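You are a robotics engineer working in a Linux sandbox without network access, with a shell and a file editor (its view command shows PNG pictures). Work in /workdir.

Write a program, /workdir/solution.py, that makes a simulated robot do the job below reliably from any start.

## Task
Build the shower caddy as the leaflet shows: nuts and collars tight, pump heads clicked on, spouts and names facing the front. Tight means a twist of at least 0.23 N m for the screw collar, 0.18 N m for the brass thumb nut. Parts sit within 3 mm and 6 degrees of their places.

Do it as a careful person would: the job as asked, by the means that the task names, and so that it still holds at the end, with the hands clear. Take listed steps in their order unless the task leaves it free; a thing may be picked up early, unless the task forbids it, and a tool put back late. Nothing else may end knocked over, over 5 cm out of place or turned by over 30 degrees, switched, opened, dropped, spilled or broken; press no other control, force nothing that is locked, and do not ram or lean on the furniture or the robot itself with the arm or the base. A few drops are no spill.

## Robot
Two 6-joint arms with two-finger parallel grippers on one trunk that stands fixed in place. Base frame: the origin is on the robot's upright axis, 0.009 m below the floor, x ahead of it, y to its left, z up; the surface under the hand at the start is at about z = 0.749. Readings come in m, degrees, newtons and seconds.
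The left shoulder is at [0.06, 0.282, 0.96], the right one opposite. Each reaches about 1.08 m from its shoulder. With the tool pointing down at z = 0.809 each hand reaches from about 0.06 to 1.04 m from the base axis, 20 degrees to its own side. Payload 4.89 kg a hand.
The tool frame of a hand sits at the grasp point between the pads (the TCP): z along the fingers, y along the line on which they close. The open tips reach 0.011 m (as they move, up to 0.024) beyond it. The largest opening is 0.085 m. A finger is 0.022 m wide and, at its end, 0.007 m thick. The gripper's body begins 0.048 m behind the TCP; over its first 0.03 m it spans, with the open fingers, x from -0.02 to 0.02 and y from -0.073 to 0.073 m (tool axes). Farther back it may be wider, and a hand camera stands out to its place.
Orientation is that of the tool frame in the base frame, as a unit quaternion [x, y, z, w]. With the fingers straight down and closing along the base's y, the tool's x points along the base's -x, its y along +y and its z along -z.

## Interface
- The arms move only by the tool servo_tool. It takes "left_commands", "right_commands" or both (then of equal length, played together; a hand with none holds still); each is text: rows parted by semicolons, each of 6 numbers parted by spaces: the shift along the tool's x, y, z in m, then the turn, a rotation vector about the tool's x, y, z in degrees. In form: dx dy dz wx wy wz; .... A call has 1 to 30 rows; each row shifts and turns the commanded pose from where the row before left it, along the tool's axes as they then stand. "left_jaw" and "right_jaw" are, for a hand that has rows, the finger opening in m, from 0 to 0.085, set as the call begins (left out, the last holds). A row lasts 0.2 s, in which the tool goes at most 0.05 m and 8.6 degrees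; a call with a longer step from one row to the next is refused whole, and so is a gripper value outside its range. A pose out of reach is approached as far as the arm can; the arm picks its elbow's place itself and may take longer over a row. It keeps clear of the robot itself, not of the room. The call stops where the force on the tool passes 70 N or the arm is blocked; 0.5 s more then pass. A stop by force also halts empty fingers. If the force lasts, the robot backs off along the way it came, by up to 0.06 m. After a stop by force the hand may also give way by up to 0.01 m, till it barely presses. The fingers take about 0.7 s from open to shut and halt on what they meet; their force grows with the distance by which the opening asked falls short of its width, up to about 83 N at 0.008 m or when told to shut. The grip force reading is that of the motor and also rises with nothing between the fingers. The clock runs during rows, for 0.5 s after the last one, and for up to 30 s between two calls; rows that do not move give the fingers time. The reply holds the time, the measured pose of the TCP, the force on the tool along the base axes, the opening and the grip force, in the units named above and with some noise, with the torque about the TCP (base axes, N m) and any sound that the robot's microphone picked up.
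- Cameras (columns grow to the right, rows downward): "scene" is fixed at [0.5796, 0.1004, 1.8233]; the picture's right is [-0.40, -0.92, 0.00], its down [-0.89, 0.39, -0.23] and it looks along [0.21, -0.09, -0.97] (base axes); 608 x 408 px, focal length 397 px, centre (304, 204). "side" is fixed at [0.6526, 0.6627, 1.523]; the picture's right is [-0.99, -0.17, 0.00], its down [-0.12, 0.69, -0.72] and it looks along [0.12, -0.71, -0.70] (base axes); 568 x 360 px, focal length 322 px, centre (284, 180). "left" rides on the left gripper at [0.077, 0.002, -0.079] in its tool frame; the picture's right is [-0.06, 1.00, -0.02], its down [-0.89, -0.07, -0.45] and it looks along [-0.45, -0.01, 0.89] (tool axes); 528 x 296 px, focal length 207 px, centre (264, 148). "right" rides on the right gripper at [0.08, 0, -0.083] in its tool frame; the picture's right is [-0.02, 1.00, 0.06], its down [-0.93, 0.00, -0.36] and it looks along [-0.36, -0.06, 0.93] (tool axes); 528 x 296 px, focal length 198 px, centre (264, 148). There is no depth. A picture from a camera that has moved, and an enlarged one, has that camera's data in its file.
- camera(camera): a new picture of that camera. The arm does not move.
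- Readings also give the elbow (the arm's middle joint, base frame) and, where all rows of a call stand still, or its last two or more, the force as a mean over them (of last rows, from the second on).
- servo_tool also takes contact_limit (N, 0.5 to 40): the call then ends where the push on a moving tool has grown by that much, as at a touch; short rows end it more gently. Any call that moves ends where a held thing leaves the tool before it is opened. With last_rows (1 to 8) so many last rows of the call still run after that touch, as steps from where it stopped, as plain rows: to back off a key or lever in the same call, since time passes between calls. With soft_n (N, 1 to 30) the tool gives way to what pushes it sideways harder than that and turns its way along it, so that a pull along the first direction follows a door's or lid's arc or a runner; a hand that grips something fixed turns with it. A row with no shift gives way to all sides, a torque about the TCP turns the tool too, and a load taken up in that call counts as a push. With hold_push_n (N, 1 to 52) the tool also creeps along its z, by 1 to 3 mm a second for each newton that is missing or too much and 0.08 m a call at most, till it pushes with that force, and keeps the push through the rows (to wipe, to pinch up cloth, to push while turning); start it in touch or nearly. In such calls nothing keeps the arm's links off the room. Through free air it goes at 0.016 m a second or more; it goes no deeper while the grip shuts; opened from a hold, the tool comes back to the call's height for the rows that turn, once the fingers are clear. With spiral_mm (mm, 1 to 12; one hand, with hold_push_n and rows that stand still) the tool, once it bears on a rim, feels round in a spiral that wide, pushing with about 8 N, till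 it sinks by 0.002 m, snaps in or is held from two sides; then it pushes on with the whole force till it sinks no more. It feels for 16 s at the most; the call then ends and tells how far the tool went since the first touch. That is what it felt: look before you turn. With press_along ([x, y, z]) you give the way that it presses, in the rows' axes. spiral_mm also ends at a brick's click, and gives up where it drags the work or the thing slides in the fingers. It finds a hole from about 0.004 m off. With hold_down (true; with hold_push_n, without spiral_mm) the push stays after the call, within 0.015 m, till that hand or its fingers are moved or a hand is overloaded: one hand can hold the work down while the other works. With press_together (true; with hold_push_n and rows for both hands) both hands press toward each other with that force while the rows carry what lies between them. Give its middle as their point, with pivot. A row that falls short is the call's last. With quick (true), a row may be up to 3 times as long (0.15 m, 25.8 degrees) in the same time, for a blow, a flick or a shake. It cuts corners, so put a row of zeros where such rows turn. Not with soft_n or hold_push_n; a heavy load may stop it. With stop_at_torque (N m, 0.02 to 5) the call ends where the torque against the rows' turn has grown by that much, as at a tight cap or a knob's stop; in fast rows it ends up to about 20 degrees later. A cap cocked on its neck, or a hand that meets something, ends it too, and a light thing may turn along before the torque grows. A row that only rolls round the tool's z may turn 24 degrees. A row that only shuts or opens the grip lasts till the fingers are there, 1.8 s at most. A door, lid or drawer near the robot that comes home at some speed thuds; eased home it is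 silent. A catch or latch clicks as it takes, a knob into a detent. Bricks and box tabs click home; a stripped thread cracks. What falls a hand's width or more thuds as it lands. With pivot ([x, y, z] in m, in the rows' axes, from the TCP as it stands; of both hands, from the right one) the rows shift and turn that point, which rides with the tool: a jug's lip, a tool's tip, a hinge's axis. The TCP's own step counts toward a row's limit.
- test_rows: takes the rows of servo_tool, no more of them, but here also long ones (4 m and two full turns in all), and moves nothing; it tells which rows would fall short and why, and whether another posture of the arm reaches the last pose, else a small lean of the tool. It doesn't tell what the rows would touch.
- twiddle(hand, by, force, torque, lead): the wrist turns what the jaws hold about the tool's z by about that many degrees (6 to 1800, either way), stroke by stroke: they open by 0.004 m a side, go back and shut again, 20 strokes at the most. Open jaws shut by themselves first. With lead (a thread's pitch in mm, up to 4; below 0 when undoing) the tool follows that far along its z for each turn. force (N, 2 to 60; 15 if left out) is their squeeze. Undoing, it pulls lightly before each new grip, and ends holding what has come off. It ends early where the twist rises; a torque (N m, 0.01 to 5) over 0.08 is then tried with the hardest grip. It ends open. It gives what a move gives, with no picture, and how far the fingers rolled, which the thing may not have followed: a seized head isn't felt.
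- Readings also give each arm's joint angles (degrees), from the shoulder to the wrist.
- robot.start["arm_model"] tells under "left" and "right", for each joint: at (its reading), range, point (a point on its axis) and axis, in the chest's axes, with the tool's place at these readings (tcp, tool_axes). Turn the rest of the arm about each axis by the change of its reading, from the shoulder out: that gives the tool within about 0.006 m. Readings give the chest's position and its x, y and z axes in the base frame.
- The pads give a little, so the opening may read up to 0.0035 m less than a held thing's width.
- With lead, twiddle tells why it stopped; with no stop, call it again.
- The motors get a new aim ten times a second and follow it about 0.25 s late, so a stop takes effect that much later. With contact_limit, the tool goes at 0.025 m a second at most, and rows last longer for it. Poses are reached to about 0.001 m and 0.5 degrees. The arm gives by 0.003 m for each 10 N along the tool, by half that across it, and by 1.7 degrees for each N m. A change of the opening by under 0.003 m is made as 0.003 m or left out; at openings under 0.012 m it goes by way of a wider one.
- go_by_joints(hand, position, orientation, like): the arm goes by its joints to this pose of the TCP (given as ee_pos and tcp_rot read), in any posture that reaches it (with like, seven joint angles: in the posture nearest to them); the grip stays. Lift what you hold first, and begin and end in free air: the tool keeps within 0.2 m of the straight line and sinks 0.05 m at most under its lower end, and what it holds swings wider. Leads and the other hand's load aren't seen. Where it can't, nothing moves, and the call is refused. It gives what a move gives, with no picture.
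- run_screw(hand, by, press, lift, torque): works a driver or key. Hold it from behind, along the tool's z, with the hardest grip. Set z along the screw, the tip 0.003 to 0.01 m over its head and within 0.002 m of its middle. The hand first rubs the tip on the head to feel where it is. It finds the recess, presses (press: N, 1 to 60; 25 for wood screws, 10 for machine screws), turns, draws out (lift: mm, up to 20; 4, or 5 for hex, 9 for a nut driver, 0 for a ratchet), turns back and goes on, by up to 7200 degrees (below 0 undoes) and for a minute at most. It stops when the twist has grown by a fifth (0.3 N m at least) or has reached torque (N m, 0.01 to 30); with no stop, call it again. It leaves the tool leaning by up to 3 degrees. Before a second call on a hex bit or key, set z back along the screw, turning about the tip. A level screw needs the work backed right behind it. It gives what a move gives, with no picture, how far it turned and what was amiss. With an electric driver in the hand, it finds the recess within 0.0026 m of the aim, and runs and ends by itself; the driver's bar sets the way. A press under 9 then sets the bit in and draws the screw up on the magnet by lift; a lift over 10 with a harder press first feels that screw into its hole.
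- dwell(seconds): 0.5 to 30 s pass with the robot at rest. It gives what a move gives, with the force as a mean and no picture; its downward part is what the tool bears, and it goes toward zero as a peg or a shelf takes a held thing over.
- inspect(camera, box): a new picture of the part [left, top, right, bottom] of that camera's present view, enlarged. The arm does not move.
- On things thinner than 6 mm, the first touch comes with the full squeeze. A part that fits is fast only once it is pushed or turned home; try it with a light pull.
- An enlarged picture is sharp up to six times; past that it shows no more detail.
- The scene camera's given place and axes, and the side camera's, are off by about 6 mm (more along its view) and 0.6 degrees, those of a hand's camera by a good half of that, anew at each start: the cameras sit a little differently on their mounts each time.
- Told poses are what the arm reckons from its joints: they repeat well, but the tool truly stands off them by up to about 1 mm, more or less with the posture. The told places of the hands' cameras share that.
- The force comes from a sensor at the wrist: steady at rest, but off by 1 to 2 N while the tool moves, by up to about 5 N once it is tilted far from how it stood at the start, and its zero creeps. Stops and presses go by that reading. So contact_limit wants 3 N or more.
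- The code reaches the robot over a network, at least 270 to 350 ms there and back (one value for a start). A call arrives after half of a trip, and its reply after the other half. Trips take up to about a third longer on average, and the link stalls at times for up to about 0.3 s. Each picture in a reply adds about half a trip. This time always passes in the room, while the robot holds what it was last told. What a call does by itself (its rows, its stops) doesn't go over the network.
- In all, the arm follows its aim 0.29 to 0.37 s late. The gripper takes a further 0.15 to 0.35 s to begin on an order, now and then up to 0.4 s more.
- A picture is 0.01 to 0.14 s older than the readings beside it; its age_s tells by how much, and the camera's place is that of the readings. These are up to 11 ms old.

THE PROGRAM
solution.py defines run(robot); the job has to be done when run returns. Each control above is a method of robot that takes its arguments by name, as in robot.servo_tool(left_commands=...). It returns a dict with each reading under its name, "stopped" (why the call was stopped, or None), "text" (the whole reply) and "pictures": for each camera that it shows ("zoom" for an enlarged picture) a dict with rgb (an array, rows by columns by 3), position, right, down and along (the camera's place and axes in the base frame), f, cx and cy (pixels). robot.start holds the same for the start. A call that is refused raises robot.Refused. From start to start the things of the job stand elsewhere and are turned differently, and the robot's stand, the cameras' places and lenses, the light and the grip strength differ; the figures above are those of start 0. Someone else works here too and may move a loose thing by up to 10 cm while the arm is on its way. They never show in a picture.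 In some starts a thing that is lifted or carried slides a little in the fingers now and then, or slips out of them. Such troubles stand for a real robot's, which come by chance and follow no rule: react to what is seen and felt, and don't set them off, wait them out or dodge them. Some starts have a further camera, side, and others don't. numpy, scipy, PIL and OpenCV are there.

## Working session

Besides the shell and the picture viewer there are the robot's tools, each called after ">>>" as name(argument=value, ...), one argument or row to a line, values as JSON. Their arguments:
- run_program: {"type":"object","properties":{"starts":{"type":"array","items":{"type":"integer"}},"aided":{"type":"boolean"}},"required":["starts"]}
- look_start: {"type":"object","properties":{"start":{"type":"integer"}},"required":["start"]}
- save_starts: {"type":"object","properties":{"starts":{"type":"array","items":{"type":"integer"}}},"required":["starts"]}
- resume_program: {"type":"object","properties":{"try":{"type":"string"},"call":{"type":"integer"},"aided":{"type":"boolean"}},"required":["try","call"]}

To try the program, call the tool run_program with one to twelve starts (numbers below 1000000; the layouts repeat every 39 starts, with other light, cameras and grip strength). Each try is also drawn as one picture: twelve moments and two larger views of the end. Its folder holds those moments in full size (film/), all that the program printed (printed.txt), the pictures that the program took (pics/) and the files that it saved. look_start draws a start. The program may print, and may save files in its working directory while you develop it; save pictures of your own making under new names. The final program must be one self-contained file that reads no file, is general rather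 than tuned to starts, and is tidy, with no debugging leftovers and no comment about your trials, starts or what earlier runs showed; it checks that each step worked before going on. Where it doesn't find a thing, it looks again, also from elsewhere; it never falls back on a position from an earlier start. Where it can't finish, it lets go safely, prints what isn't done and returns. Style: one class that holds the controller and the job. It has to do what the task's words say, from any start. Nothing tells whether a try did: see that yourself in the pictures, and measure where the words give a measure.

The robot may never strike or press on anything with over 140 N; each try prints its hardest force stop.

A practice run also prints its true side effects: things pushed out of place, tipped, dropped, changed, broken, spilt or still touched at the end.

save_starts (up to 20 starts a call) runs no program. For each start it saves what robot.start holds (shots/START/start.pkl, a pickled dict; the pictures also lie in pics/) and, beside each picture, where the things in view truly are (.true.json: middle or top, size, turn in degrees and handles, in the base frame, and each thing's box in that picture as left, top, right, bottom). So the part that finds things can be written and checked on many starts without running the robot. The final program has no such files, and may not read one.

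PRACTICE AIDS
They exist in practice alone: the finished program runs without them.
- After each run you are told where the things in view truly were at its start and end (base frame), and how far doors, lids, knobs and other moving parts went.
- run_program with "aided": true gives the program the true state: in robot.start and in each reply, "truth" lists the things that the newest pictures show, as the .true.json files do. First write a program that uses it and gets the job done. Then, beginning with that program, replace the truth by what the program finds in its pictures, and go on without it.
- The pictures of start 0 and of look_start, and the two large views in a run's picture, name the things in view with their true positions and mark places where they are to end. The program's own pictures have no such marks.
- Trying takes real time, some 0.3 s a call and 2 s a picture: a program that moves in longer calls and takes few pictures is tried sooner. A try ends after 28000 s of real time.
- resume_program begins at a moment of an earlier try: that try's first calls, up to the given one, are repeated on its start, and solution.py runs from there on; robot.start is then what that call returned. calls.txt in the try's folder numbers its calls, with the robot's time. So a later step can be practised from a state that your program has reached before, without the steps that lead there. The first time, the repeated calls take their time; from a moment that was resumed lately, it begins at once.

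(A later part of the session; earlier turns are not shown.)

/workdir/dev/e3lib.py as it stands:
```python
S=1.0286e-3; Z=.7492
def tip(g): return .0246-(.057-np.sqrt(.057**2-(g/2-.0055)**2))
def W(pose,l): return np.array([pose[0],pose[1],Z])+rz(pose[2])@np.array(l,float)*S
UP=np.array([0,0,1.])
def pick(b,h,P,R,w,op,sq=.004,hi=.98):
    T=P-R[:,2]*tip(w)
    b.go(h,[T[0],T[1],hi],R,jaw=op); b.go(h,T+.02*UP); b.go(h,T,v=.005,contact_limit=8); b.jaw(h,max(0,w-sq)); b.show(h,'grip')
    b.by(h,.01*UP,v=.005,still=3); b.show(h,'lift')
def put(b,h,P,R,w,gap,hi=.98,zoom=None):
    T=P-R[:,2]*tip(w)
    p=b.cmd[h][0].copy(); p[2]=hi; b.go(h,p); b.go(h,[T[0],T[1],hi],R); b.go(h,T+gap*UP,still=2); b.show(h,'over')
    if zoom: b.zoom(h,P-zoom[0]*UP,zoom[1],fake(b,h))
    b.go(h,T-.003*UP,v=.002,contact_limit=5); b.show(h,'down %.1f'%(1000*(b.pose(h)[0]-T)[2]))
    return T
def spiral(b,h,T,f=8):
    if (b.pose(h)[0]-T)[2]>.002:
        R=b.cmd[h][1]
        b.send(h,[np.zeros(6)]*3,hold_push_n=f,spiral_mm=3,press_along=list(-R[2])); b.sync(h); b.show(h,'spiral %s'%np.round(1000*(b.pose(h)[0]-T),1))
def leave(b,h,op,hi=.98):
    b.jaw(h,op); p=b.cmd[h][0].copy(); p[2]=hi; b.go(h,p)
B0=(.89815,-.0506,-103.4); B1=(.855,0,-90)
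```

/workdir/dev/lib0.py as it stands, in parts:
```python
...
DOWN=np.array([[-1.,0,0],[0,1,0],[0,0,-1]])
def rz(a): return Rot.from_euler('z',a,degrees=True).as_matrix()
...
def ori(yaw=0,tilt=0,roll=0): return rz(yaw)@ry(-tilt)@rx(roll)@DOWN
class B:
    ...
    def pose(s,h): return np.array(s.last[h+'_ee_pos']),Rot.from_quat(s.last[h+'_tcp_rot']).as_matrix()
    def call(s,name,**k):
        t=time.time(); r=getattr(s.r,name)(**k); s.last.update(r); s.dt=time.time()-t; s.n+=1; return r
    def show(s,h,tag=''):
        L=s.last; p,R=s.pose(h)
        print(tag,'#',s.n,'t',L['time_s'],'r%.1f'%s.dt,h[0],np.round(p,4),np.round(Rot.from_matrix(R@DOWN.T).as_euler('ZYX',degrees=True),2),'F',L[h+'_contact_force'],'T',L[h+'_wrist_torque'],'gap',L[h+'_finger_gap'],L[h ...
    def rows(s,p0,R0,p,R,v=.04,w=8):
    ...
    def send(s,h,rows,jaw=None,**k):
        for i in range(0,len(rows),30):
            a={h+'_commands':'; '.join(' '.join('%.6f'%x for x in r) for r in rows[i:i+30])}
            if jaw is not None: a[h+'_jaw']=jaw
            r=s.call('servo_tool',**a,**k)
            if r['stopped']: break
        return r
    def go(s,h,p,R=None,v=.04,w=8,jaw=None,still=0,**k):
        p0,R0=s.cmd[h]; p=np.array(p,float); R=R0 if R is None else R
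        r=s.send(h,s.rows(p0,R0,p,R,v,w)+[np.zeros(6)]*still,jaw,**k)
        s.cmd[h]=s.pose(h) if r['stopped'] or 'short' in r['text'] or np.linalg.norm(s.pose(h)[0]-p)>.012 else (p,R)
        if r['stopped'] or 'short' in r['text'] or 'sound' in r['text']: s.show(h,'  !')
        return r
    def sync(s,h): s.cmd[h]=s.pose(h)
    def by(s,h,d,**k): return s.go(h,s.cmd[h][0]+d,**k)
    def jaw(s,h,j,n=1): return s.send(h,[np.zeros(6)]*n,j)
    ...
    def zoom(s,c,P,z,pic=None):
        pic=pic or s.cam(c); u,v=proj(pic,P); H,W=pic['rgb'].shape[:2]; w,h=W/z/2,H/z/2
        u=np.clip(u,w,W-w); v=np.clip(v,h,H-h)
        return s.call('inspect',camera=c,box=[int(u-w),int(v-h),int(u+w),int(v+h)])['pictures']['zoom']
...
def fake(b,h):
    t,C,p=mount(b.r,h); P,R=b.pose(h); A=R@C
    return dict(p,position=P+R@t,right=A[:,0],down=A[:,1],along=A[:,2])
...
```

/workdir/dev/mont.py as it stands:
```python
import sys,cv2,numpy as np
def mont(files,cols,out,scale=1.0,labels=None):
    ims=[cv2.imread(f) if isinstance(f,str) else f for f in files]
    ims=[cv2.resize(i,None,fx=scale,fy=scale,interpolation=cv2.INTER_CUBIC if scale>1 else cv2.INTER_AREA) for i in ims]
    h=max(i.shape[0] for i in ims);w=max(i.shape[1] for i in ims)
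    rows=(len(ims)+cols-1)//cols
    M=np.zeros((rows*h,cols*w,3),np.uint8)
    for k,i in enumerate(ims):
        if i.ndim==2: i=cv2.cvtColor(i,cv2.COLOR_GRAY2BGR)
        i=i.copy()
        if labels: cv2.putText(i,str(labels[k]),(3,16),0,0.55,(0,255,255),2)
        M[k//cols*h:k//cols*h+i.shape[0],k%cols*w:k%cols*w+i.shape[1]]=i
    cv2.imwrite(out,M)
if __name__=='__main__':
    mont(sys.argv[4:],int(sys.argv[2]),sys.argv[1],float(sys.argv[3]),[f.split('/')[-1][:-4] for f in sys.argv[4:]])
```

View /workdir/view/a.png

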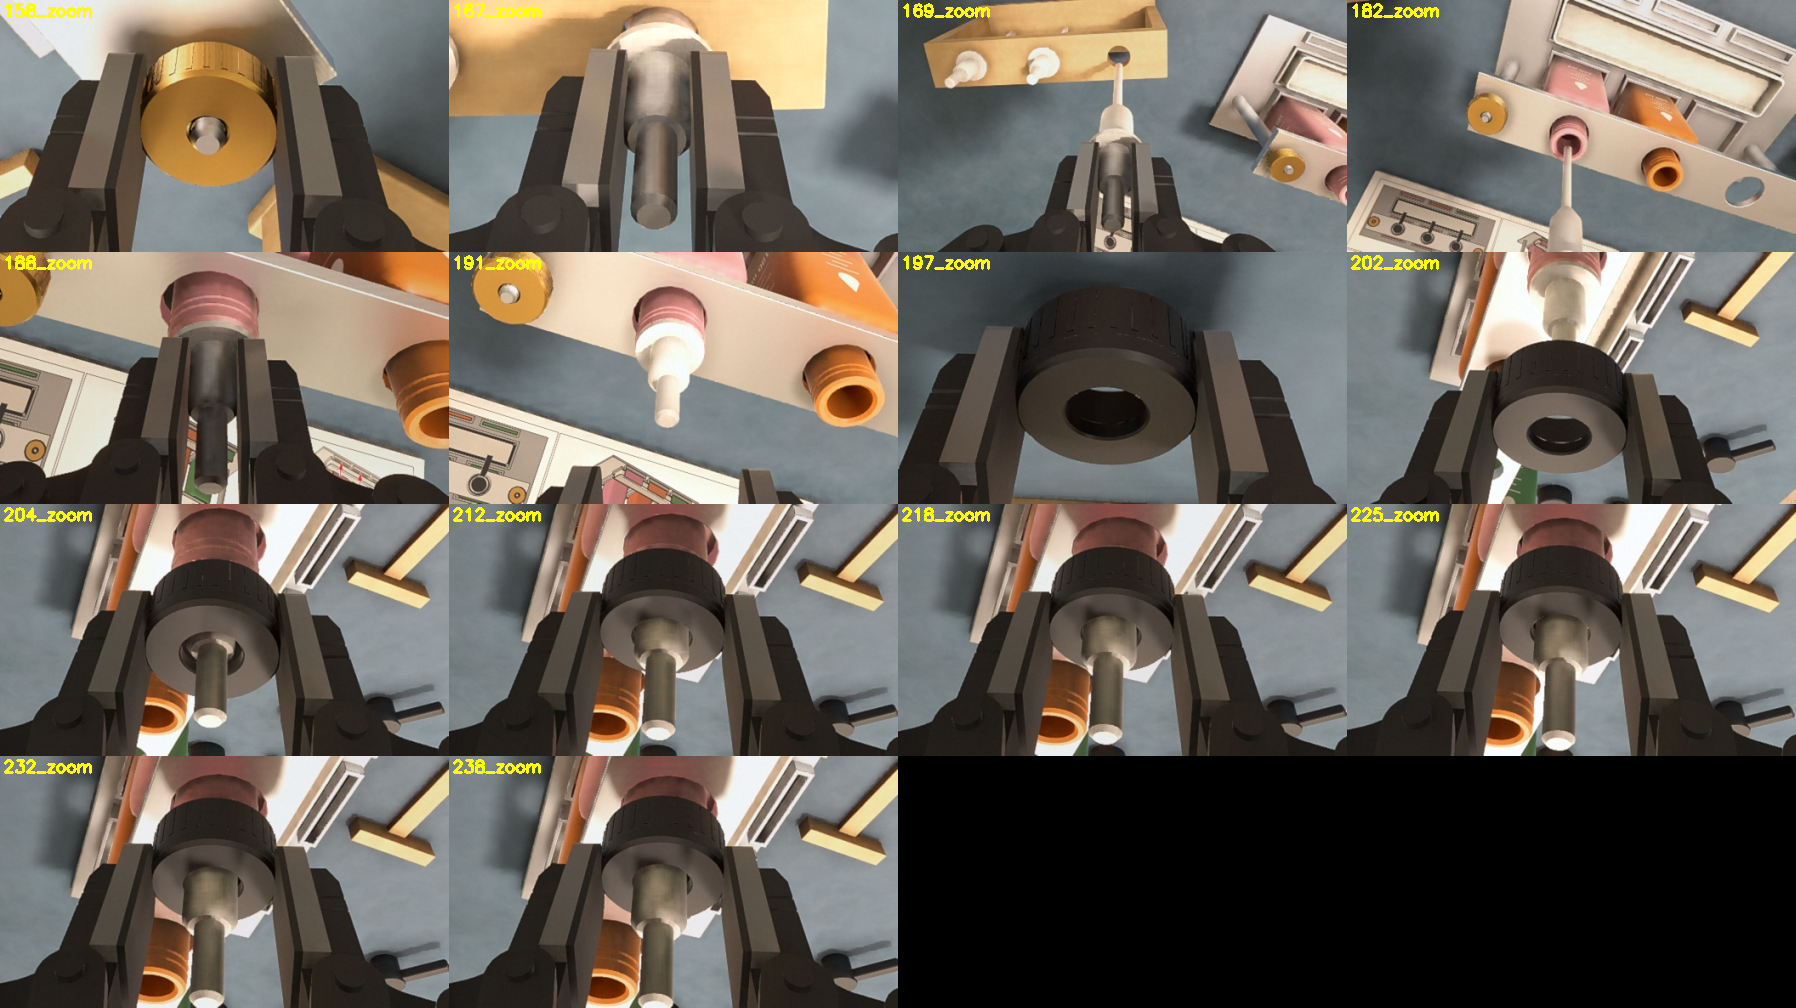

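```bash
cd /workdir
cat > dev/e6.py <<'E'
def run(robot):
    b=B(robot); h='right'; Z6=[np.zeros(6)]
    def tq(tag,n=2):
        o=[b.last[h+'_wrist_torque']]
        for i in range(n-1): o.append(b.call('dwell',seconds=.5)[h+'_wrist_torque'])
        p,R=b.pose(h)
        print(tag,'yaw %.1f'%Rot.from_matrix(R@DOWN.T).as_euler('ZYX',degrees=True)[0],'z',p[2],b.last[h+'_contact_force'],o,b.last[h+'_gripper_force'],file=b.log)
    def turn(a,step,w,**k):
        p,R=b.cmd[h]; n=int(np.ceil(abs(a)/step)); c=R[:,2]*tip(w)
        r=b.send(h,[np.r_[0,0,0,R.T@UP*a/n]]*n+Z6*2,pivot=list(R.T@c),**k)
        if r['stopped']: b.sync(h)
        else: b.cmd[h]=(p+c-rz(a)@c,rz(a)@R)
        if r['stopped'] or 'heard' in r['text']: b.show(h,'turn')
        return r
    for i in range(14):
        turn(-3,1.5,31*S); tq('c')
        if b.last[h+'_wrist_torque'][2]>.42: break
    b.zoom(h,b.pose(h)[0]-.02*UP,3,fake(b,h))
    b.jaw(h,.042); tq('open'); b.by(h,.05*UP)
    P=W(B1,[126,28,118]); P[0]-=.0005; P[1]+=.0005
    b.go(h,P+.07*UP,ori(60),jaw=.036); b.go(h,P+tip(25*S)*UP); tq('free'); b.jaw(h,.019,3); tq('nut')
    for i in range(16):
        turn(-4,2,25*S); tq('n',3)
        if b.last[h+'_wrist_torque'][2]>.5: break
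    b.zoom(h,b.pose(h)[0]-.02*UP,3,fake(b,h))
    b.jaw(h,.036); tq('open'); b.by(h,.06*UP)
    pick(b,h,np.array([.738,-.358,Z+21*S]),ori(18.7,18),52*S,.066,hi=.96)
    b.by(h,.02*UP); b.zoom(h,b.pose(h)[0]-.02*UP,2.5,fake(b,h))
    T=put(b,h,W(B1,[70,-58.1,21]),ori(0,18),52*S,.014,hi=.86,zoom=(0,2.5)); b.zoom(h,b.pose(h)[0]-.02*UP,2.5,fake(b,h)); spiral(b,h,T); leave(b,h,.06,.86)
    b.go(h,[.6,-.3,1.0])
    h='left'
    pick(b,h,np.array([.6755,.2336,Z+6*S]),ori(2,15),24*S,.04,hi=.96)
    b.zoom(h,b.pose(h)[0]-.02*UP,3,fake(b,h))
    P=W(B1,[70,28,166+6-10]); P[1]+=.001
    T=put(b,h,P,ori(0,15),24*S,.016,hi=.975,zoom=(0,3)); b.zoom(h,b.pose(h)[0]-.02*UP,3,fake(b,h))
    b.call('dwell',seconds=.5); b.show(h,'end')
E
cat dev/lib0.py dev/e3lib.py dev/e6.py > solution.py
```

```text
(no output)
```

>>> resume_program(
  try="008_start0",
  call=199,
)

```text
start 0: the program ran to its end; ended at 660 s after 99 calls; force stops 0; side effects: caddy head is still touched; picture: runs/009_start0/film.png
truly, at the start (base frame, m): caddy base middle [0.898, -0.05, 0.816], turned -103.0 degrees; green caddy bottle middle [0.801, 0.374, 0.813], turned 141.0 degrees; dip tube pump middle [0.847, -0.282, 0.832], turned -121.0 degrees; green name plate middle [0.738, -0.358, 0.77], turned -71.0 degrees; orange caddy bottle middle [0.825, 0.216, 0.813], turned -49.0 degrees; dip tube pump middle [0.869, -0.334, 0.832], turned 146.0 degrees; orange name plate middle [0.765, -0.439, 0.77], turned -71.0 degrees; pink caddy bottle middle [0.96, 0.333, 0.813], turned -91.0 degrees; dip tube pump middle [0.891, -0.386, 0.832], turned 96.0 degrees; pink name plate middle [0.711, -0.277, 0.77], turned 109.0 degrees; lock plate middle [0.734, -0.087, 0.764], turned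 -81.0 degrees; white drip tray middle [0.635, -0.028, 0.758], turned -95.0 degrees; screw collar middle [0.727, 0.182, 0.757], turned -94.0 degrees; pump head middle [0.665, 0.134, 0.759], turned -39.0 degrees; screw collar middle [0.655, -0.388, 0.757], turned -75.0 degrees; pump head middle [0.659, 0.233, 0.759], turned -88.0 degrees
truly, at the end (base frame, m): caddy base middle [0.854, 0.001, 0.816], turned -90.0 degrees; green caddy bottle middle [0.845, 0.205, 0.813], turned 171.0 degrees; dip tube pump middle [0.882, -0.072, 0.847], turned -117.0 degrees; green name plate middle [0.794, -0.07, 0.771], turned -90.0 degrees; orange caddy bottle middle [0.883, 0.0, 0.82], turned 0.0 degrees; dip tube pump middle [0.869, -0.334, 0.832], turned 146.0 degrees; orange name plate middle [0.765, -0.439, 0.77], turned -71.0 degrees; pink caddy bottle middle [0.883, -0.072, 0.819], turned -90.0 degrees; dip tube pump middle [0.891, -0.386, 0.832], turned 96.0 degrees; pink name plate middle [0.711, -0.277, 0.77], turned 109.0 degrees; lock plate middle [0.883, 0.0, 0.861], turned -90.0 degrees; white drip tray middle [0.829, 0.002, 0.766], turned -90.0 degrees; screw collar middle [0.727, 0.182, 0.757], turned -94.0 degrees; pump head middle [0.665, 0.134, 0.759], turned -39.0 degrees; screw collar middle [0.883, -0.072, 0.881], turned -19.0 degrees; pump head middle [0.866, -0.072, 0.926], turned -91.0 degrees
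```

```bash
cd /workdir; R=$(ls -d runs/* | tail -1); echo $R; cut -c1-260 $R/log.txt | grep -v '^  !.*as much as was asked' ; tail -1 $R/calls.txt;  python3 dev/mont.py view/a.png 4 .85 $R/pics/*zoom.png
```

```text
runs/009_start0
c yaw 115.9 z 0.8994 [0.1, 0.4, -0.2] [[-0.02, -0.02, 0.04], [-0.04, 0.0, 0.05]] 49.0
c yaw 113.3 z 0.8997 [0.3, 0.0, 0.8] [[0.04, -0.04, 0.38], [0.05, -0.05, 0.25]] 49.1
c yaw 110.5 z 0.8997 [-0.2, 0.0, -0.1] [[0.05, -0.15, 0.44], [0.05, -0.12, 0.28]] 49.0
c yaw 107.7 z 0.8996 [0.3, 0.5, 0.6] [[-0.03, -0.02, 0.65], [-0.02, -0.05, 0.44]] 48.8
open yaw 107.0 z 0.8996 [0.1, 0.0, 0.1] [[0.01, 0.0, 0.06], [0.02, -0.04, 0.05]] 0.0
free yaw 60.3 z 0.8949 [0.5, 0.8, -0.2] [[-0.1, 0.1, 0.02], [-0.11, 0.05, 0.01]] 0.1
nut yaw 60.3 z 0.8949 [2.0, -0.7, -0.4] [[-0.27, -0.36, 0.07], [-0.14, -0.27, 0.04]] 49.6
n yaw 56.3 z 0.8948 [-1.2, 0.7, 0.8] [[0.28, 0.37, 0.17], [-0.34, -0.24, 0.28], [-0.34, -0.36, 0.17]] 49.6
n yaw 52.2 z 0.8947 [-1.5, -0.1, -0.6] [[-0.36, -0.27, 0.31], [-0.35, -0.31, 0.2], [0.28, 0.27, 0.05]] 49.3
n yaw 48.2 z 0.8945 [-1.1, 0.5, -0.4] [[0.09, 0.14, 0.44], [0.11, 0.02, 0.11], [-0.28, -0.28, 0.15]] 49.0
n yaw 44.0 z 0.8942 [-5.4, 4.1, 0.8] [[0.34, 0.38, 0.21], [-0.36, -0.35, 0.13], [-0.28, -0.29, 0.14]] 49.7
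n yaw 40.0 z 0.894 [-0.6, 0.1, 0.0] [[-0.29, -0.33, 0.15], [-0.29, -0.42, 0.0], [0.3, 0.37, -0.1]] 48.6
n yaw 35.7 z 0.8942 [-2.6, 2.7, -0.8] [[-0.19, -0.22, 0.15], [0.07, 0.16, -0.06], [-0.24, -0.19, -0.03]] 46.5
n yaw 32.3 z 0.894 [1.9, -0.8, -0.3] [[-0.32, -0.22, 0.21], [-0.05, -0.15, 0.22], [-0.23, -0.15, -0.03]] 45.2
n yaw 28.4 z 0.8944 [-1.0, 0.1, -1.7] [[-0.08, -0.15, 0.37], [0.32, 0.08, 0.04], [-0.4, -0.17, 0.21]] 45.5
n yaw 24.6 z 0.895 [0.3, 1.2, -1.5] [[-0.39, -0.01, 0.46], [-0.31, 0.03, 0.28], [-0.43, -0.05, 0.27]] 45.8
n yaw 20.6 z 0.8955 [0.0, 1.6, -0.4] [[0.16, 0.0, 0.54], [-0.51, -0.03, 0.3], [0.12, -0.09, 0.23]] 46.2
n yaw 16.4 z 0.8962 [0.5, 0.5, -0.4] [[-0.39, -0.03, 0.46], [-0.54, -0.07, 0.24], [0.5, 0.08, 0.19]] 46.4
n yaw 12.3 z 0.896 [-0.3, 0.2, -0.3] [[0.5, 0.02, 0.29], [-0.29, -0.08, 0.31], [0.59, 0.06, 0.16]] 48.4
n yaw 8.3 z 0.8963 [-0.5, -0.1, -0.1] [[-0.4, -0.06, 0.44], [0.02, 0.05, 0.09], [0.53, 0.02, 0.06]] 49.4
n yaw 4.2 z 0.8961 [2.5, -2.8, -0.2] [[0.47, -0.02, 0.3], [-0.07, 0.07, 0.03], [0.34, 0.03, -0.04]] 49.9
n yaw -0.1 z 0.8958 [-0.3, 1.0, -0.1] [[-0.29, -0.09, 0.25], [0.06, 0.13, -0.12], [0.37, -0.04, -0.01]] 49.4
n yaw -3.9 z 0.8956 [0.9, 0.9, 0.1] [[0.44, 0.0, 0.17], [-0.17, -0.07, 0.16], [-0.5, -0.07, -0.03]] 48.0
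open yaw -3.9 z 0.8956 [0.0, -0.1, 0.0] [[0.03, -0.08, 0.0], [0.01, -0.06, 0.0]] 0.0
grip # 73 t 612.6 r1.4 r [ 0.732  -0.3604  0.7917] [ 18.74 -17.85   0.09] F [0.0, 0.3, 0.3] T [-0.04, -0.04, 0.03] gap 0.0536 27.5 elb 106.0 []
lift # 74 t 614.8 r2.5 r [ 0.7321 -0.3604  0.8017] [ 18.76 -17.83  -0.03] F [0.4, 0.1, -1.0] T [0.03, -0.05, 0.02] gap 0.0536 27.3 elb 105.8 []
over # 79 t 622.1 r2.3 r [ 0.7881 -0.0719  0.8058] [  0.14 -18.06  -0.14] F [0.1, 0.1, -1.2] T [-0.01, -0.08, 0.03] gap 0.0536 27.6 elb 78.2 []
down 9.5 # 81 t 624.8 r3.5 r [ 0.7883 -0.0718  0.7998] [  0.16 -18.19  -0.26] F [0.2, 0.9, 0.1] T [-0.04, -0.05, 0.01] gap 0.0536 27.2 elb 78.4 ['stopped in row 7 (right hand): the force on the tool changed by as much as was asked']
spiral [-1.3  1.7  2.5] # 83 t 631.4 r15.4 r [ 0.7876 -0.0703  0.7928] [  0.43 -18.3   -0.53] F [-0.5, -0.9, 0.5] T [0.02, -0.05, 0.04] gap 0.0536 27.2 elb 78.4 ['the right tool went since the first touch: [-0.0007, 0.0015, 0.0002]', 'stopped in row 3 (right h
grip # 90 t 644.6 r1.4 l [0.6695 0.2327 0.7789] [  2.09 -15.06  -0.04] F [2.3, 0.8, -0.5] T [-0.11, 0.25, -0.05] gap 0.0243 21.3 elb 110.4 []
lift # 91 t 646.9 r2.4 l [0.6697 0.2328 0.7878] [  2.09 -15.06  -0.04] F [1.8, 0.2, -1.1] T [-0.02, 0.18, -0.04] gap 0.0243 21.0 elb 110.3 []
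  ! # 94 t 652.6 r4.3 l [ 0.8726 -0.0644  0.974 ] [  0.34 -15.06   0.07] F [1.1, 0.3, -1.6] T [-0.04, 0.07, -0.04] gap 0.0243 21.5 elb 1.2 ['left hand out of reach, approached as far as the arm can: row 10 (row 10: joint 3 at its end (1 is at the shoulder); sh
over # 95 t 654.3 r3.6 l [ 0.8766 -0.07    0.9552] [ -0.24 -15.29   0.03] F [2.0, -0.2, -0.1] T [0.03, 0.25, -0.01] gap 0.0243 21.3 elb 1.2 []
down 6.7 # 97 t 657.6 r6.5 l [ 0.8775 -0.0714  0.9459] [ -0.24 -15.29   0.03] F [1.4, 0.5, 1.8] T [-0.06, 0.18, -0.04] gap 0.0243 21.6 elb 4.0 ['stopped in row 9 (left hand): the force on the tool changed by as much as was asked']
end # 99 t 659.4 r3.8 l [ 0.8774 -0.0713  0.9458] [ -0.24 -15.17   0.03] F [1.5, 0.5, 2.0] T [-0.06, 0.18, -0.04] gap 0.0243 21.8 elb 4.0 []
298 659.4 s dwell
```

View /workdir/view/a.png

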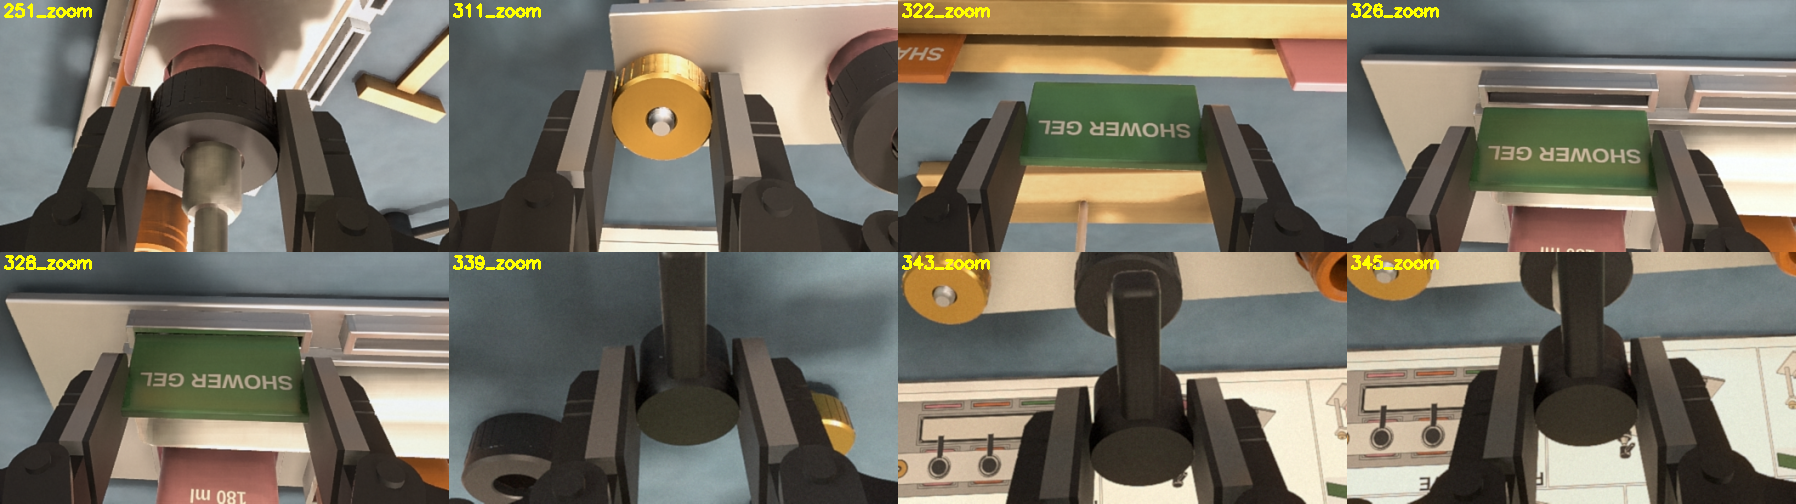

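```bash
cd /workdir
cat > dev/e7.py <<'E'
def run(robot):
    b=B(robot); h='left'; Z6=[np.zeros(6)]
    def tr(h,z=5):
        b.zoom(h,b.pose(h)[0]-.015*UP,z,fake(b,h)); print('   ',[(t['name'],t['centre'],t['yaw'],t['tilt']) for t in b.last['truth'] if any(k in t['name'] for k in('nut','head','pump','collar'))],file=b.log)
    b.jaw(h,.018,2); b.show(h,'grip'); tr(h)
    for i in range(9):
        b.by(h,-.002*UP,still=2); b.show(h,'push')
        if b.last[h+'_contact_force'][2]>30: break
    tr(h)
    for i in range(9):
        b.by(h,.003*UP,still=2); b.show(h,'pull')
        if b.last[h+'_contact_force'][2]<-3: break
    tr(h)
    b.sync(h); p,R=b.cmd[h]; c=R[:,2]*.024; b.go(h,p+c-rz(-10)@c,rz(-10)@R,w=3,still=2,stop_at_torque=.2); b.show(h,'turn'); tr(h)
    b.jaw(h,.04); b.by(h,[-.02,0,.03]); tr(h,3); b.go(h,[.6,.3,1.0])
    h='right'
    def turn(a,step,w,still=0,**k):
        p,R=b.cmd[h]; n=int(np.ceil(abs(a)/step)); c=R[:,2]*tip(w)
        r=b.send(h,[np.r_[0,0,0,R.T@UP*a/n]]*n+Z6*still,pivot=list(R.T@c),**k)
        if r['stopped']: b.sync(h)
        else: b.cmd[h]=(p+c-rz(a)@c,rz(a)@R)
        b.show(h,'turn %d'%a)
    P=W(B1,[126,28,119]); P[0]-=.0008; P[1]+=.0005; R=ori(40,15)
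    b.go(h,[.7,-.2,1.0]); b.go(h,P-R[:,2]*.07,R,jaw=.036); b.go(h,P-R[:,2]*tip(25*S)); b.show(h,'free'); tr(h); b.jaw(h,.019,3); b.show(h,'nut')
    for i in range(3): turn(-6,1,25*S); tr(h)
    for i in range(7): turn(6,1,25*S); tr(h)
    for i in range(4): turn(-25,1,25*S,stop_at_torque=.25); tr(h)
E
cat dev/lib0.py dev/e3lib.py dev/e7.py > solution.py
```

```text
(no output)
```

>>> resume_program(
  try="009_start0",
  call=298,
  aided=true,
)

```text
start 0: the program ran to its end; ended at 743 s after 59 calls; force stops 0; side effects: caddy nut is still touched; picture: runs/010_start0/film.png
truly, at the start (base frame, m): caddy base middle [0.898, -0.05, 0.816], turned -103.0 degrees; green caddy bottle middle [0.801, 0.374, 0.813], turned 141.0 degrees; dip tube pump middle [0.847, -0.282, 0.832], turned -121.0 degrees; green name plate middle [0.738, -0.358, 0.77], turned -71.0 degrees; orange caddy bottle middle [0.825, 0.216, 0.813], turned -49.0 degrees; dip tube pump middle [0.869, -0.334, 0.832], turned 146.0 degrees; orange name plate middle [0.765, -0.439, 0.77], turned -71.0 degrees; pink caddy bottle middle [0.96, 0.333, 0.813], turned -91.0 degrees; dip tube pump middle [0.891, -0.386, 0.832], turned 96.0 degrees; pink name plate middle [0.711, -0.277, 0.77], turned 109.0 degrees; lock plate middle [0.734, -0.087, 0.764], turned -81.0 degrees; white drip tray middle [0.635, -0.028, 0.758], turned -95.0 degrees; screw collar middle [0.727, 0.182, 0.757], turned -94.0 degrees; pump head middle [0.665, 0.134, 0.759], turned -39.0 degrees; screw collar middle [0.655, -0.388, 0.757], turned -75.0 degrees; pump head middle [0.659, 0.233, 0.759], turned -88.0 degrees
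truly, at the end (base frame, m): caddy base middle [0.854, 0.001, 0.816], turned -90.0 degrees; green caddy bottle middle [0.845, 0.205, 0.813], turned 171.0 degrees; dip tube pump middle [0.883, -0.071, 0.848], turned -119.0 degrees; green name plate middle [0.794, -0.07, 0.771], turned -90.0 degrees; orange caddy bottle middle [0.883, 0.0, 0.82], turned 0.0 degrees; dip tube pump middle [0.869, -0.334, 0.832], turned 146.0 degrees; orange name plate middle [0.765, -0.439, 0.77], turned -71.0 degrees; pink caddy bottle middle [0.883, -0.071, 0.82], turned -92.0 degrees; dip tube pump middle [0.891, -0.386, 0.832], turned 96.0 degrees; pink name plate middle [0.711, -0.277, 0.77], turned 109.0 degrees; lock plate middle [0.883, 0.0, 0.861], turned -90.0 degrees; white drip tray middle [0.829, 0.002, 0.766], turned -90.0 degrees; screw collar middle [0.727, 0.182, 0.757], turned -94.0 degrees; pump head middle [0.665, 0.134, 0.759], turned -39.0 degrees; screw collar middle [0.883, -0.071, 0.882], turned -21.0 degrees; pump head middle [0.866, -0.068, 0.926], turned -101.0 degrees
```

```bash
cd /workdir; R=$(ls -d runs/* | tail -1); echo $R; cut -c1-250 $R/log.txt | grep -v '^  !.*as much as was asked' | sed 's/ elb [0-9.]*//; s/ # [0-9]* t [0-9.]* r[0-9.]*//' ; tail -1 $R/calls.txt
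```

```text
runs/010_start0
grip l [ 0.8774 -0.0712  0.9465] [  0.35 -15.17  -0.05] F [1.4, 0.8, 0.7] T [-0.11, 0.14, -0.05] gap 0.0243 42.2 []
    [('dip tube pump', [0.882, -0.072, 0.847], -117.0, 0), ('dip tube pump', [0.869, -0.334, 0.832], 146.0, 0), ('dip tube pump', [0.891, -0.386, 0.832], 96.0, 0), ('screw collar', [0.727, 0.182, 0.757], -94.0, 0), ('pump head', [0.665, 0.134, 0.759]
push l [ 0.8772 -0.0713  0.9443] [  0.24 -15.29  -0.03] F [2.2, 0.8, 2.2] T [-0.13, 0.21, -0.05] gap 0.0243 42.4 []
push l [ 0.8781 -0.0716  0.9442] [  0.24 -15.29  -0.03] F [1.7, 1.0, 3.1] T [-0.07, 0.22, -0.04] gap 0.0243 42.5 []
push l [ 0.877  -0.0713  0.9422] [  0.24 -15.4   -0.03] F [2.8, 1.0, 5.0] T [-0.15, 0.21, -0.05] gap 0.0243 42.4 []
push l [ 0.8774 -0.0716  0.9414] [  0.24 -15.29  -0.03] F [1.6, 0.1, 6.0] T [0.05, 0.28, 0.0] gap 0.0243 42.5 []
push l [ 0.8774 -0.0715  0.94  ] [  0.35 -15.51  -0.05] F [2.5, -0.1, 7.4] T [0.05, 0.25, 0.01] gap 0.0243 42.3 []
push l [ 0.8774 -0.0709  0.9393] [  0.24 -15.51  -0.03] F [1.3, -0.9, 8.7] T [0.0, 0.17, 0.0] gap 0.0243 42.4 []
push l [ 0.8774 -0.0712  0.9376] [  0.35 -15.51  -0.05] F [2.2, 1.0, 8.7] T [-0.14, 0.23, -0.05] gap 0.0243 42.1 []
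push l [ 0.8773 -0.0715  0.937 ] [  0.35 -15.63  -0.05] F [1.4, 1.7, 10.4] T [-0.17, 0.13, -0.07] gap 0.0243 42.9 []
push l [ 0.8773 -0.0716  0.9358] [  0.35 -15.74  -0.05] F [1.5, 1.9, 12.2] T [-0.17, 0.13, -0.07] gap 0.0243 41.4 []
    [('dip tube pump', [0.883, -0.072, 0.839], -117.0, 0), ('dip tube pump', [0.869, -0.334, 0.832], 146.0, 0), ('dip tube pump', [0.891, -0.386, 0.832], 96.0, 0), ('screw collar', [0.727, 0.182, 0.757], -94.0, 0), ('pump head', [0.665, 0.134, 0.759]
pull l [ 0.8777 -0.0715  0.9371] [  0.35 -15.63  -0.05] F [1.2, 1.2, 9.9] T [-0.15, 0.13, -0.06] gap 0.0243 42.7 []
pull l [ 0.8778 -0.0716  0.9384] [  0.35 -15.51  -0.05] F [2.3, 0.4, 7.3] T [-0.03, 0.22, -0.04] gap 0.0243 42.3 []
pull l [ 0.8778 -0.0716  0.9398] [  0.35 -15.4   -0.05] F [1.9, 0.3, 4.8] T [-0.01, 0.16, -0.03] gap 0.0243 42.4 []
pull l [ 0.8779 -0.071   0.9417] [  0.25 -15.29  -0.15] F [1.8, 0.2, 2.9] T [-0.14, 0.19, -0.06] gap 0.0243 42.3 []
pull l [ 0.8776 -0.0709  0.9435] [  0.35 -15.29  -0.05] F [1.6, 0.2, 1.5] T [-0.05, 0.14, -0.04] gap 0.0243 42.4 []
pull l [ 0.8775 -0.0708  0.9457] [  0.35 -15.17  -0.05] F [2.0, 0.5, -1.6] T [-0.06, 0.22, -0.05] gap 0.0243 41.6 []
pull l [ 0.8776 -0.0708  0.9463] [  0.35 -15.17  -0.05] F [1.1, -0.3, -6.8] T [-0.03, 0.36, -0.04] gap 0.0243 41.8 []
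    [('dip tube pump', [0.883, -0.072, 0.849], -117.0, 0), ('dip tube pump', [0.869, -0.334, 0.832], 146.0, 0), ('dip tube pump', [0.891, -0.386, 0.832], 96.0, 0), ('screw collar', [0.727, 0.182, 0.757], -94.0, 0), ('pump head', [0.665, 0.134, 0.759]
turn l [ 0.8782 -0.07    0.9468] [-9.840e+00 -1.488e+01  1.000e-02] F [1.2, 0.9, -8.5] T [-0.09, 0.29, -0.04] gap 0.0243 41.8 []
    [('dip tube pump', [0.883, -0.072, 0.849], -119.0, 0), ('dip tube pump', [0.869, -0.334, 0.832], 146.0, 0), ('dip tube pump', [0.891, -0.386, 0.832], 96.0, 0), ('screw collar', [0.727, 0.182, 0.757], -94.0, 0), ('pump head', [0.665, 0.134, 0.759]
    [('dip tube pump', [0.883, -0.071, 0.848], -119.0, 0), ('dip tube pump', [0.869, -0.334, 0.832], 146.0, 0), ('dip tube pump', [0.891, -0.386, 0.832], 96.0, 0), ('screw collar', [0.727, 0.182, 0.757], -94.0, 0), ('pump head', [0.665, 0.134, 0.759]
free r [ 0.8782 -0.1336  0.8952] [ 39.89 -14.87  -0.14] F [0.7, 0.0, -0.7] T [0.04, 0.06, 0.06] gap 0.0365 0.1 []
    [('dip tube pump', [0.883, -0.071, 0.848], -119.0, 0), ('dip tube pump', [0.869, -0.334, 0.832], 146.0, 0), ('dip tube pump', [0.891, -0.386, 0.832], 96.0, 0), ('screw collar', [0.727, 0.182, 0.757], -94.0, 0), ('pump head', [0.665, 0.134, 0.759]
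nut r [ 0.8777 -0.1333  0.8953] [ 40.13 -14.91  -0.06] F [2.4, 0.0, -0.6] T [-0.4, -0.17, 0.02] gap 0.0256 48.9 []
turn -6 r [ 0.8775 -0.1329  0.8949] [ 34.88 -15.01  -0.14] F [-0.5, 0.7, 0.4] T [-0.13, -0.14, 0.61] gap 0.0256 49.8 []
    [('dip tube pump', [0.883, -0.071, 0.848], -119.0, 0), ('dip tube pump', [0.869, -0.334, 0.832], 146.0, 0), ('dip tube pump', [0.891, -0.386, 0.832], 96.0, 0), ('screw collar', [0.727, 0.182, 0.757], -94.0, 0), ('pump head', [0.665, 0.134, 0.759]
turn -6 r [ 0.8776 -0.132   0.8948] [ 28.85 -14.97   0.07] F [1.5, -0.8, -0.6] T [0.11, 0.12, 0.43] gap 0.0256 49.3 []
    [('dip tube pump', [0.883, -0.071, 0.848], -119.0, 0), ('dip tube pump', [0.869, -0.334, 0.832], 146.0, 0), ('dip tube pump', [0.891, -0.386, 0.832], 96.0, 0), ('screw collar', [0.727, 0.182, 0.757], -94.0, 0), ('pump head', [0.665, 0.134, 0.759]
turn -6 r [ 0.8777 -0.1314  0.8947] [ 22.68 -15.01   0.04] F [0.7, -0.6, -0.6] T [-0.01, -0.06, 0.31] gap 0.0253 47.3 []
    [('dip tube pump', [0.883, -0.071, 0.848], -119.0, 0), ('dip tube pump', [0.869, -0.334, 0.832], 146.0, 0), ('dip tube pump', [0.891, -0.386, 0.832], 96.0, 0), ('screw collar', [0.727, 0.182, 0.757], -94.0, 0), ('pump head', [0.665, 0.134, 0.759]
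turn 6 r [ 0.8778 -0.1319  0.8946] [ 27.04 -14.94   0.19] F [-0.8, 1.0, -0.6] T [-0.18, -0.26, -0.37] gap 0.0256 49.1 []
    [('dip tube pump', [0.883, -0.071, 0.848], -119.0, 0), ('dip tube pump', [0.869, -0.334, 0.832], 146.0, 0), ('dip tube pump', [0.891, -0.386, 0.832], 96.0, 0), ('screw collar', [0.727, 0.182, 0.757], -94.0, 0), ('pump head', [0.665, 0.134, 0.759]
turn 6 r [ 0.8779 -0.1324  0.8946] [ 33.01 -14.79   0.17] F [2.0, 2.3, -0.9] T [0.26, 0.12, -0.41] gap 0.0256 49.3 []
    [('dip tube pump', [0.883, -0.071, 0.848], -119.0, 0), ('dip tube pump', [0.869, -0.334, 0.832], 146.0, 0), ('dip tube pump', [0.891, -0.386, 0.832], 96.0, 0), ('screw collar', [0.727, 0.182, 0.757], -94.0, 0), ('pump head', [0.665, 0.134, 0.759]
turn 6 r [ 0.8782 -0.1328  0.8948] [ 39.38 -15.16   0.07] F [0.2, 1.8, -0.4] T [-0.25, -0.14, -0.39] gap 0.0256 49.2 []
    [('dip tube pump', [0.883, -0.071, 0.848], -119.0, 0), ('dip tube pump', [0.869, -0.334, 0.832], 146.0, 0), ('dip tube pump', [0.891, -0.386, 0.832], 96.0, 0), ('screw collar', [0.727, 0.182, 0.757], -94.0, 0), ('pump head', [0.665, 0.134, 0.759]
turn 6 r [ 0.8787 -0.1331  0.8948] [ 45.57 -14.98   0.06] F [-0.4, 0.2, -0.3] T [-0.24, -0.17, -0.17] gap 0.0256 47.2 []
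    [('dip tube pump', [0.883, -0.071, 0.848], -119.0, 0), ('dip tube pump', [0.869, -0.334, 0.832], 146.0, 0), ('dip tube pump', [0.891, -0.386, 0.832], 96.0, 0), ('screw collar', [0.727, 0.182, 0.757], -94.0, 0), ('pump head', [0.665, 0.134, 0.759]
turn 6 r [ 0.8789 -0.1337  0.8949] [ 51.56 -14.96  -0.21] F [-0.7, 1.1, -0.1] T [0.02, 0.12, -0.28] gap 0.0248 46.1 []
    [('dip tube pump', [0.883, -0.071, 0.848], -119.0, 0), ('dip tube pump', [0.869, -0.334, 0.832], 146.0, 0), ('dip tube pump', [0.891, -0.386, 0.832], 96.0, 0), ('screw collar', [0.727, 0.182, 0.757], -94.0, 0), ('pump head', [0.665, 0.134, 0.759]
turn 6 r [ 0.8794 -0.1341  0.8949] [ 57.12 -15.01  -0.06] F [0.3, 0.6, -0.1] T [0.06, 0.23, -0.44] gap 0.0253 45.7 []
    [('dip tube pump', [0.883, -0.071, 0.848], -119.0, 0), ('dip tube pump', [0.869, -0.334, 0.832], 146.0, 0), ('dip tube pump', [0.891, -0.386, 0.832], 96.0, 0), ('screw collar', [0.727, 0.182, 0.757], -94.0, 0), ('pump head', [0.665, 0.134, 0.759]
turn 6 r [ 0.88   -0.1343  0.8947] [ 63.25 -14.98   0.22] F [0.6, 0.3, -0.6] T [-0.09, -0.37, -0.41] gap 0.0253 45.9 []
    [('dip tube pump', [0.883, -0.071, 0.848], -119.0, 0), ('dip tube pump', [0.869, -0.334, 0.832], 146.0, 0), ('dip tube pump', [0.891, -0.386, 0.832], 96.0, 0), ('screw collar', [0.727, 0.182, 0.757], -94.0, 0), ('pump head', [0.665, 0.134, 0.759]
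turn -25 r [ 0.88   -0.1342  0.8947] [ 62.82 -14.98   0.28] F [1.6, 0.4, -0.5] T [0.06, -0.24, -0.34] gap 0.0248 45.3 ['stopped in row 3 (right hand): the torque grew by the amount asked; the commanded pose is now the measu
    [('dip tube pump', [0.883, -0.071, 0.848], -119.0, 0), ('dip tube pump', [0.869, -0.334, 0.832], 146.0, 0), ('dip tube pump', [0.891, -0.386, 0.832], 96.0, 0), ('screw collar', [0.727, 0.182, 0.757], -94.0, 0), ('pump head', [0.665, 0.134, 0.759]
turn -25 r [ 0.88   -0.1342  0.8946] [ 62.3  -14.99   0.35] F [1.5, 0.4, -0.9] T [0.25, 0.4, -0.17] gap 0.0248 44.7 ['stopped in row 3 (right hand): the torque grew by the amount asked; the commanded pose is now the measure
    [('dip tube pump', [0.883, -0.071, 0.848], -119.0, 0), ('dip tube pump', [0.869, -0.334, 0.832], 146.0, 0), ('dip tube pump', [0.891, -0.386, 0.832], 96.0, 0), ('screw collar', [0.727, 0.182, 0.757], -94.0, 0), ('pump head', [0.665, 0.134, 0.759]
turn -25 r [ 0.88   -0.1341  0.8946] [ 61.79 -15.18   0.3 ] F [-1.1, 0.3, 1.2] T [0.1, 0.28, -0.11] gap 0.0248 45.0 ['stopped in row 3 (right hand): the torque grew by the amount asked; the commanded pose is now the measure
    [('dip tube pump', [0.883, -0.071, 0.848], -119.0, 0), ('dip tube pump', [0.869, -0.334, 0.832], 146.0, 0), ('dip tube pump', [0.891, -0.386, 0.832], 96.0, 0), ('screw collar', [0.727, 0.182, 0.757], -94.0, 0), ('pump head', [0.665, 0.134, 0.759]
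turn -25 r [ 0.88   -0.134   0.8945] [ 61.62 -15.08   0.38] F [-2.5, 0.6, 1.2] T [-0.14, 0.02, 0.02] gap 0.0248 45.4 ['stopped in row 3 (right hand): the torque grew by the amount asked; the commanded pose is now the measur
    [('dip tube pump', [0.883, -0.071, 0.848], -119.0, 0), ('dip tube pump', [0.869, -0.334, 0.832], 146.0, 0), ('dip tube pump', [0.891, -0.386, 0.832], 96.0, 0), ('screw collar', [0.727, 0.182, 0.757], -94.0, 0), ('pump head', [0.665, 0.134, 0.759]
357 742.4 s inspect
```

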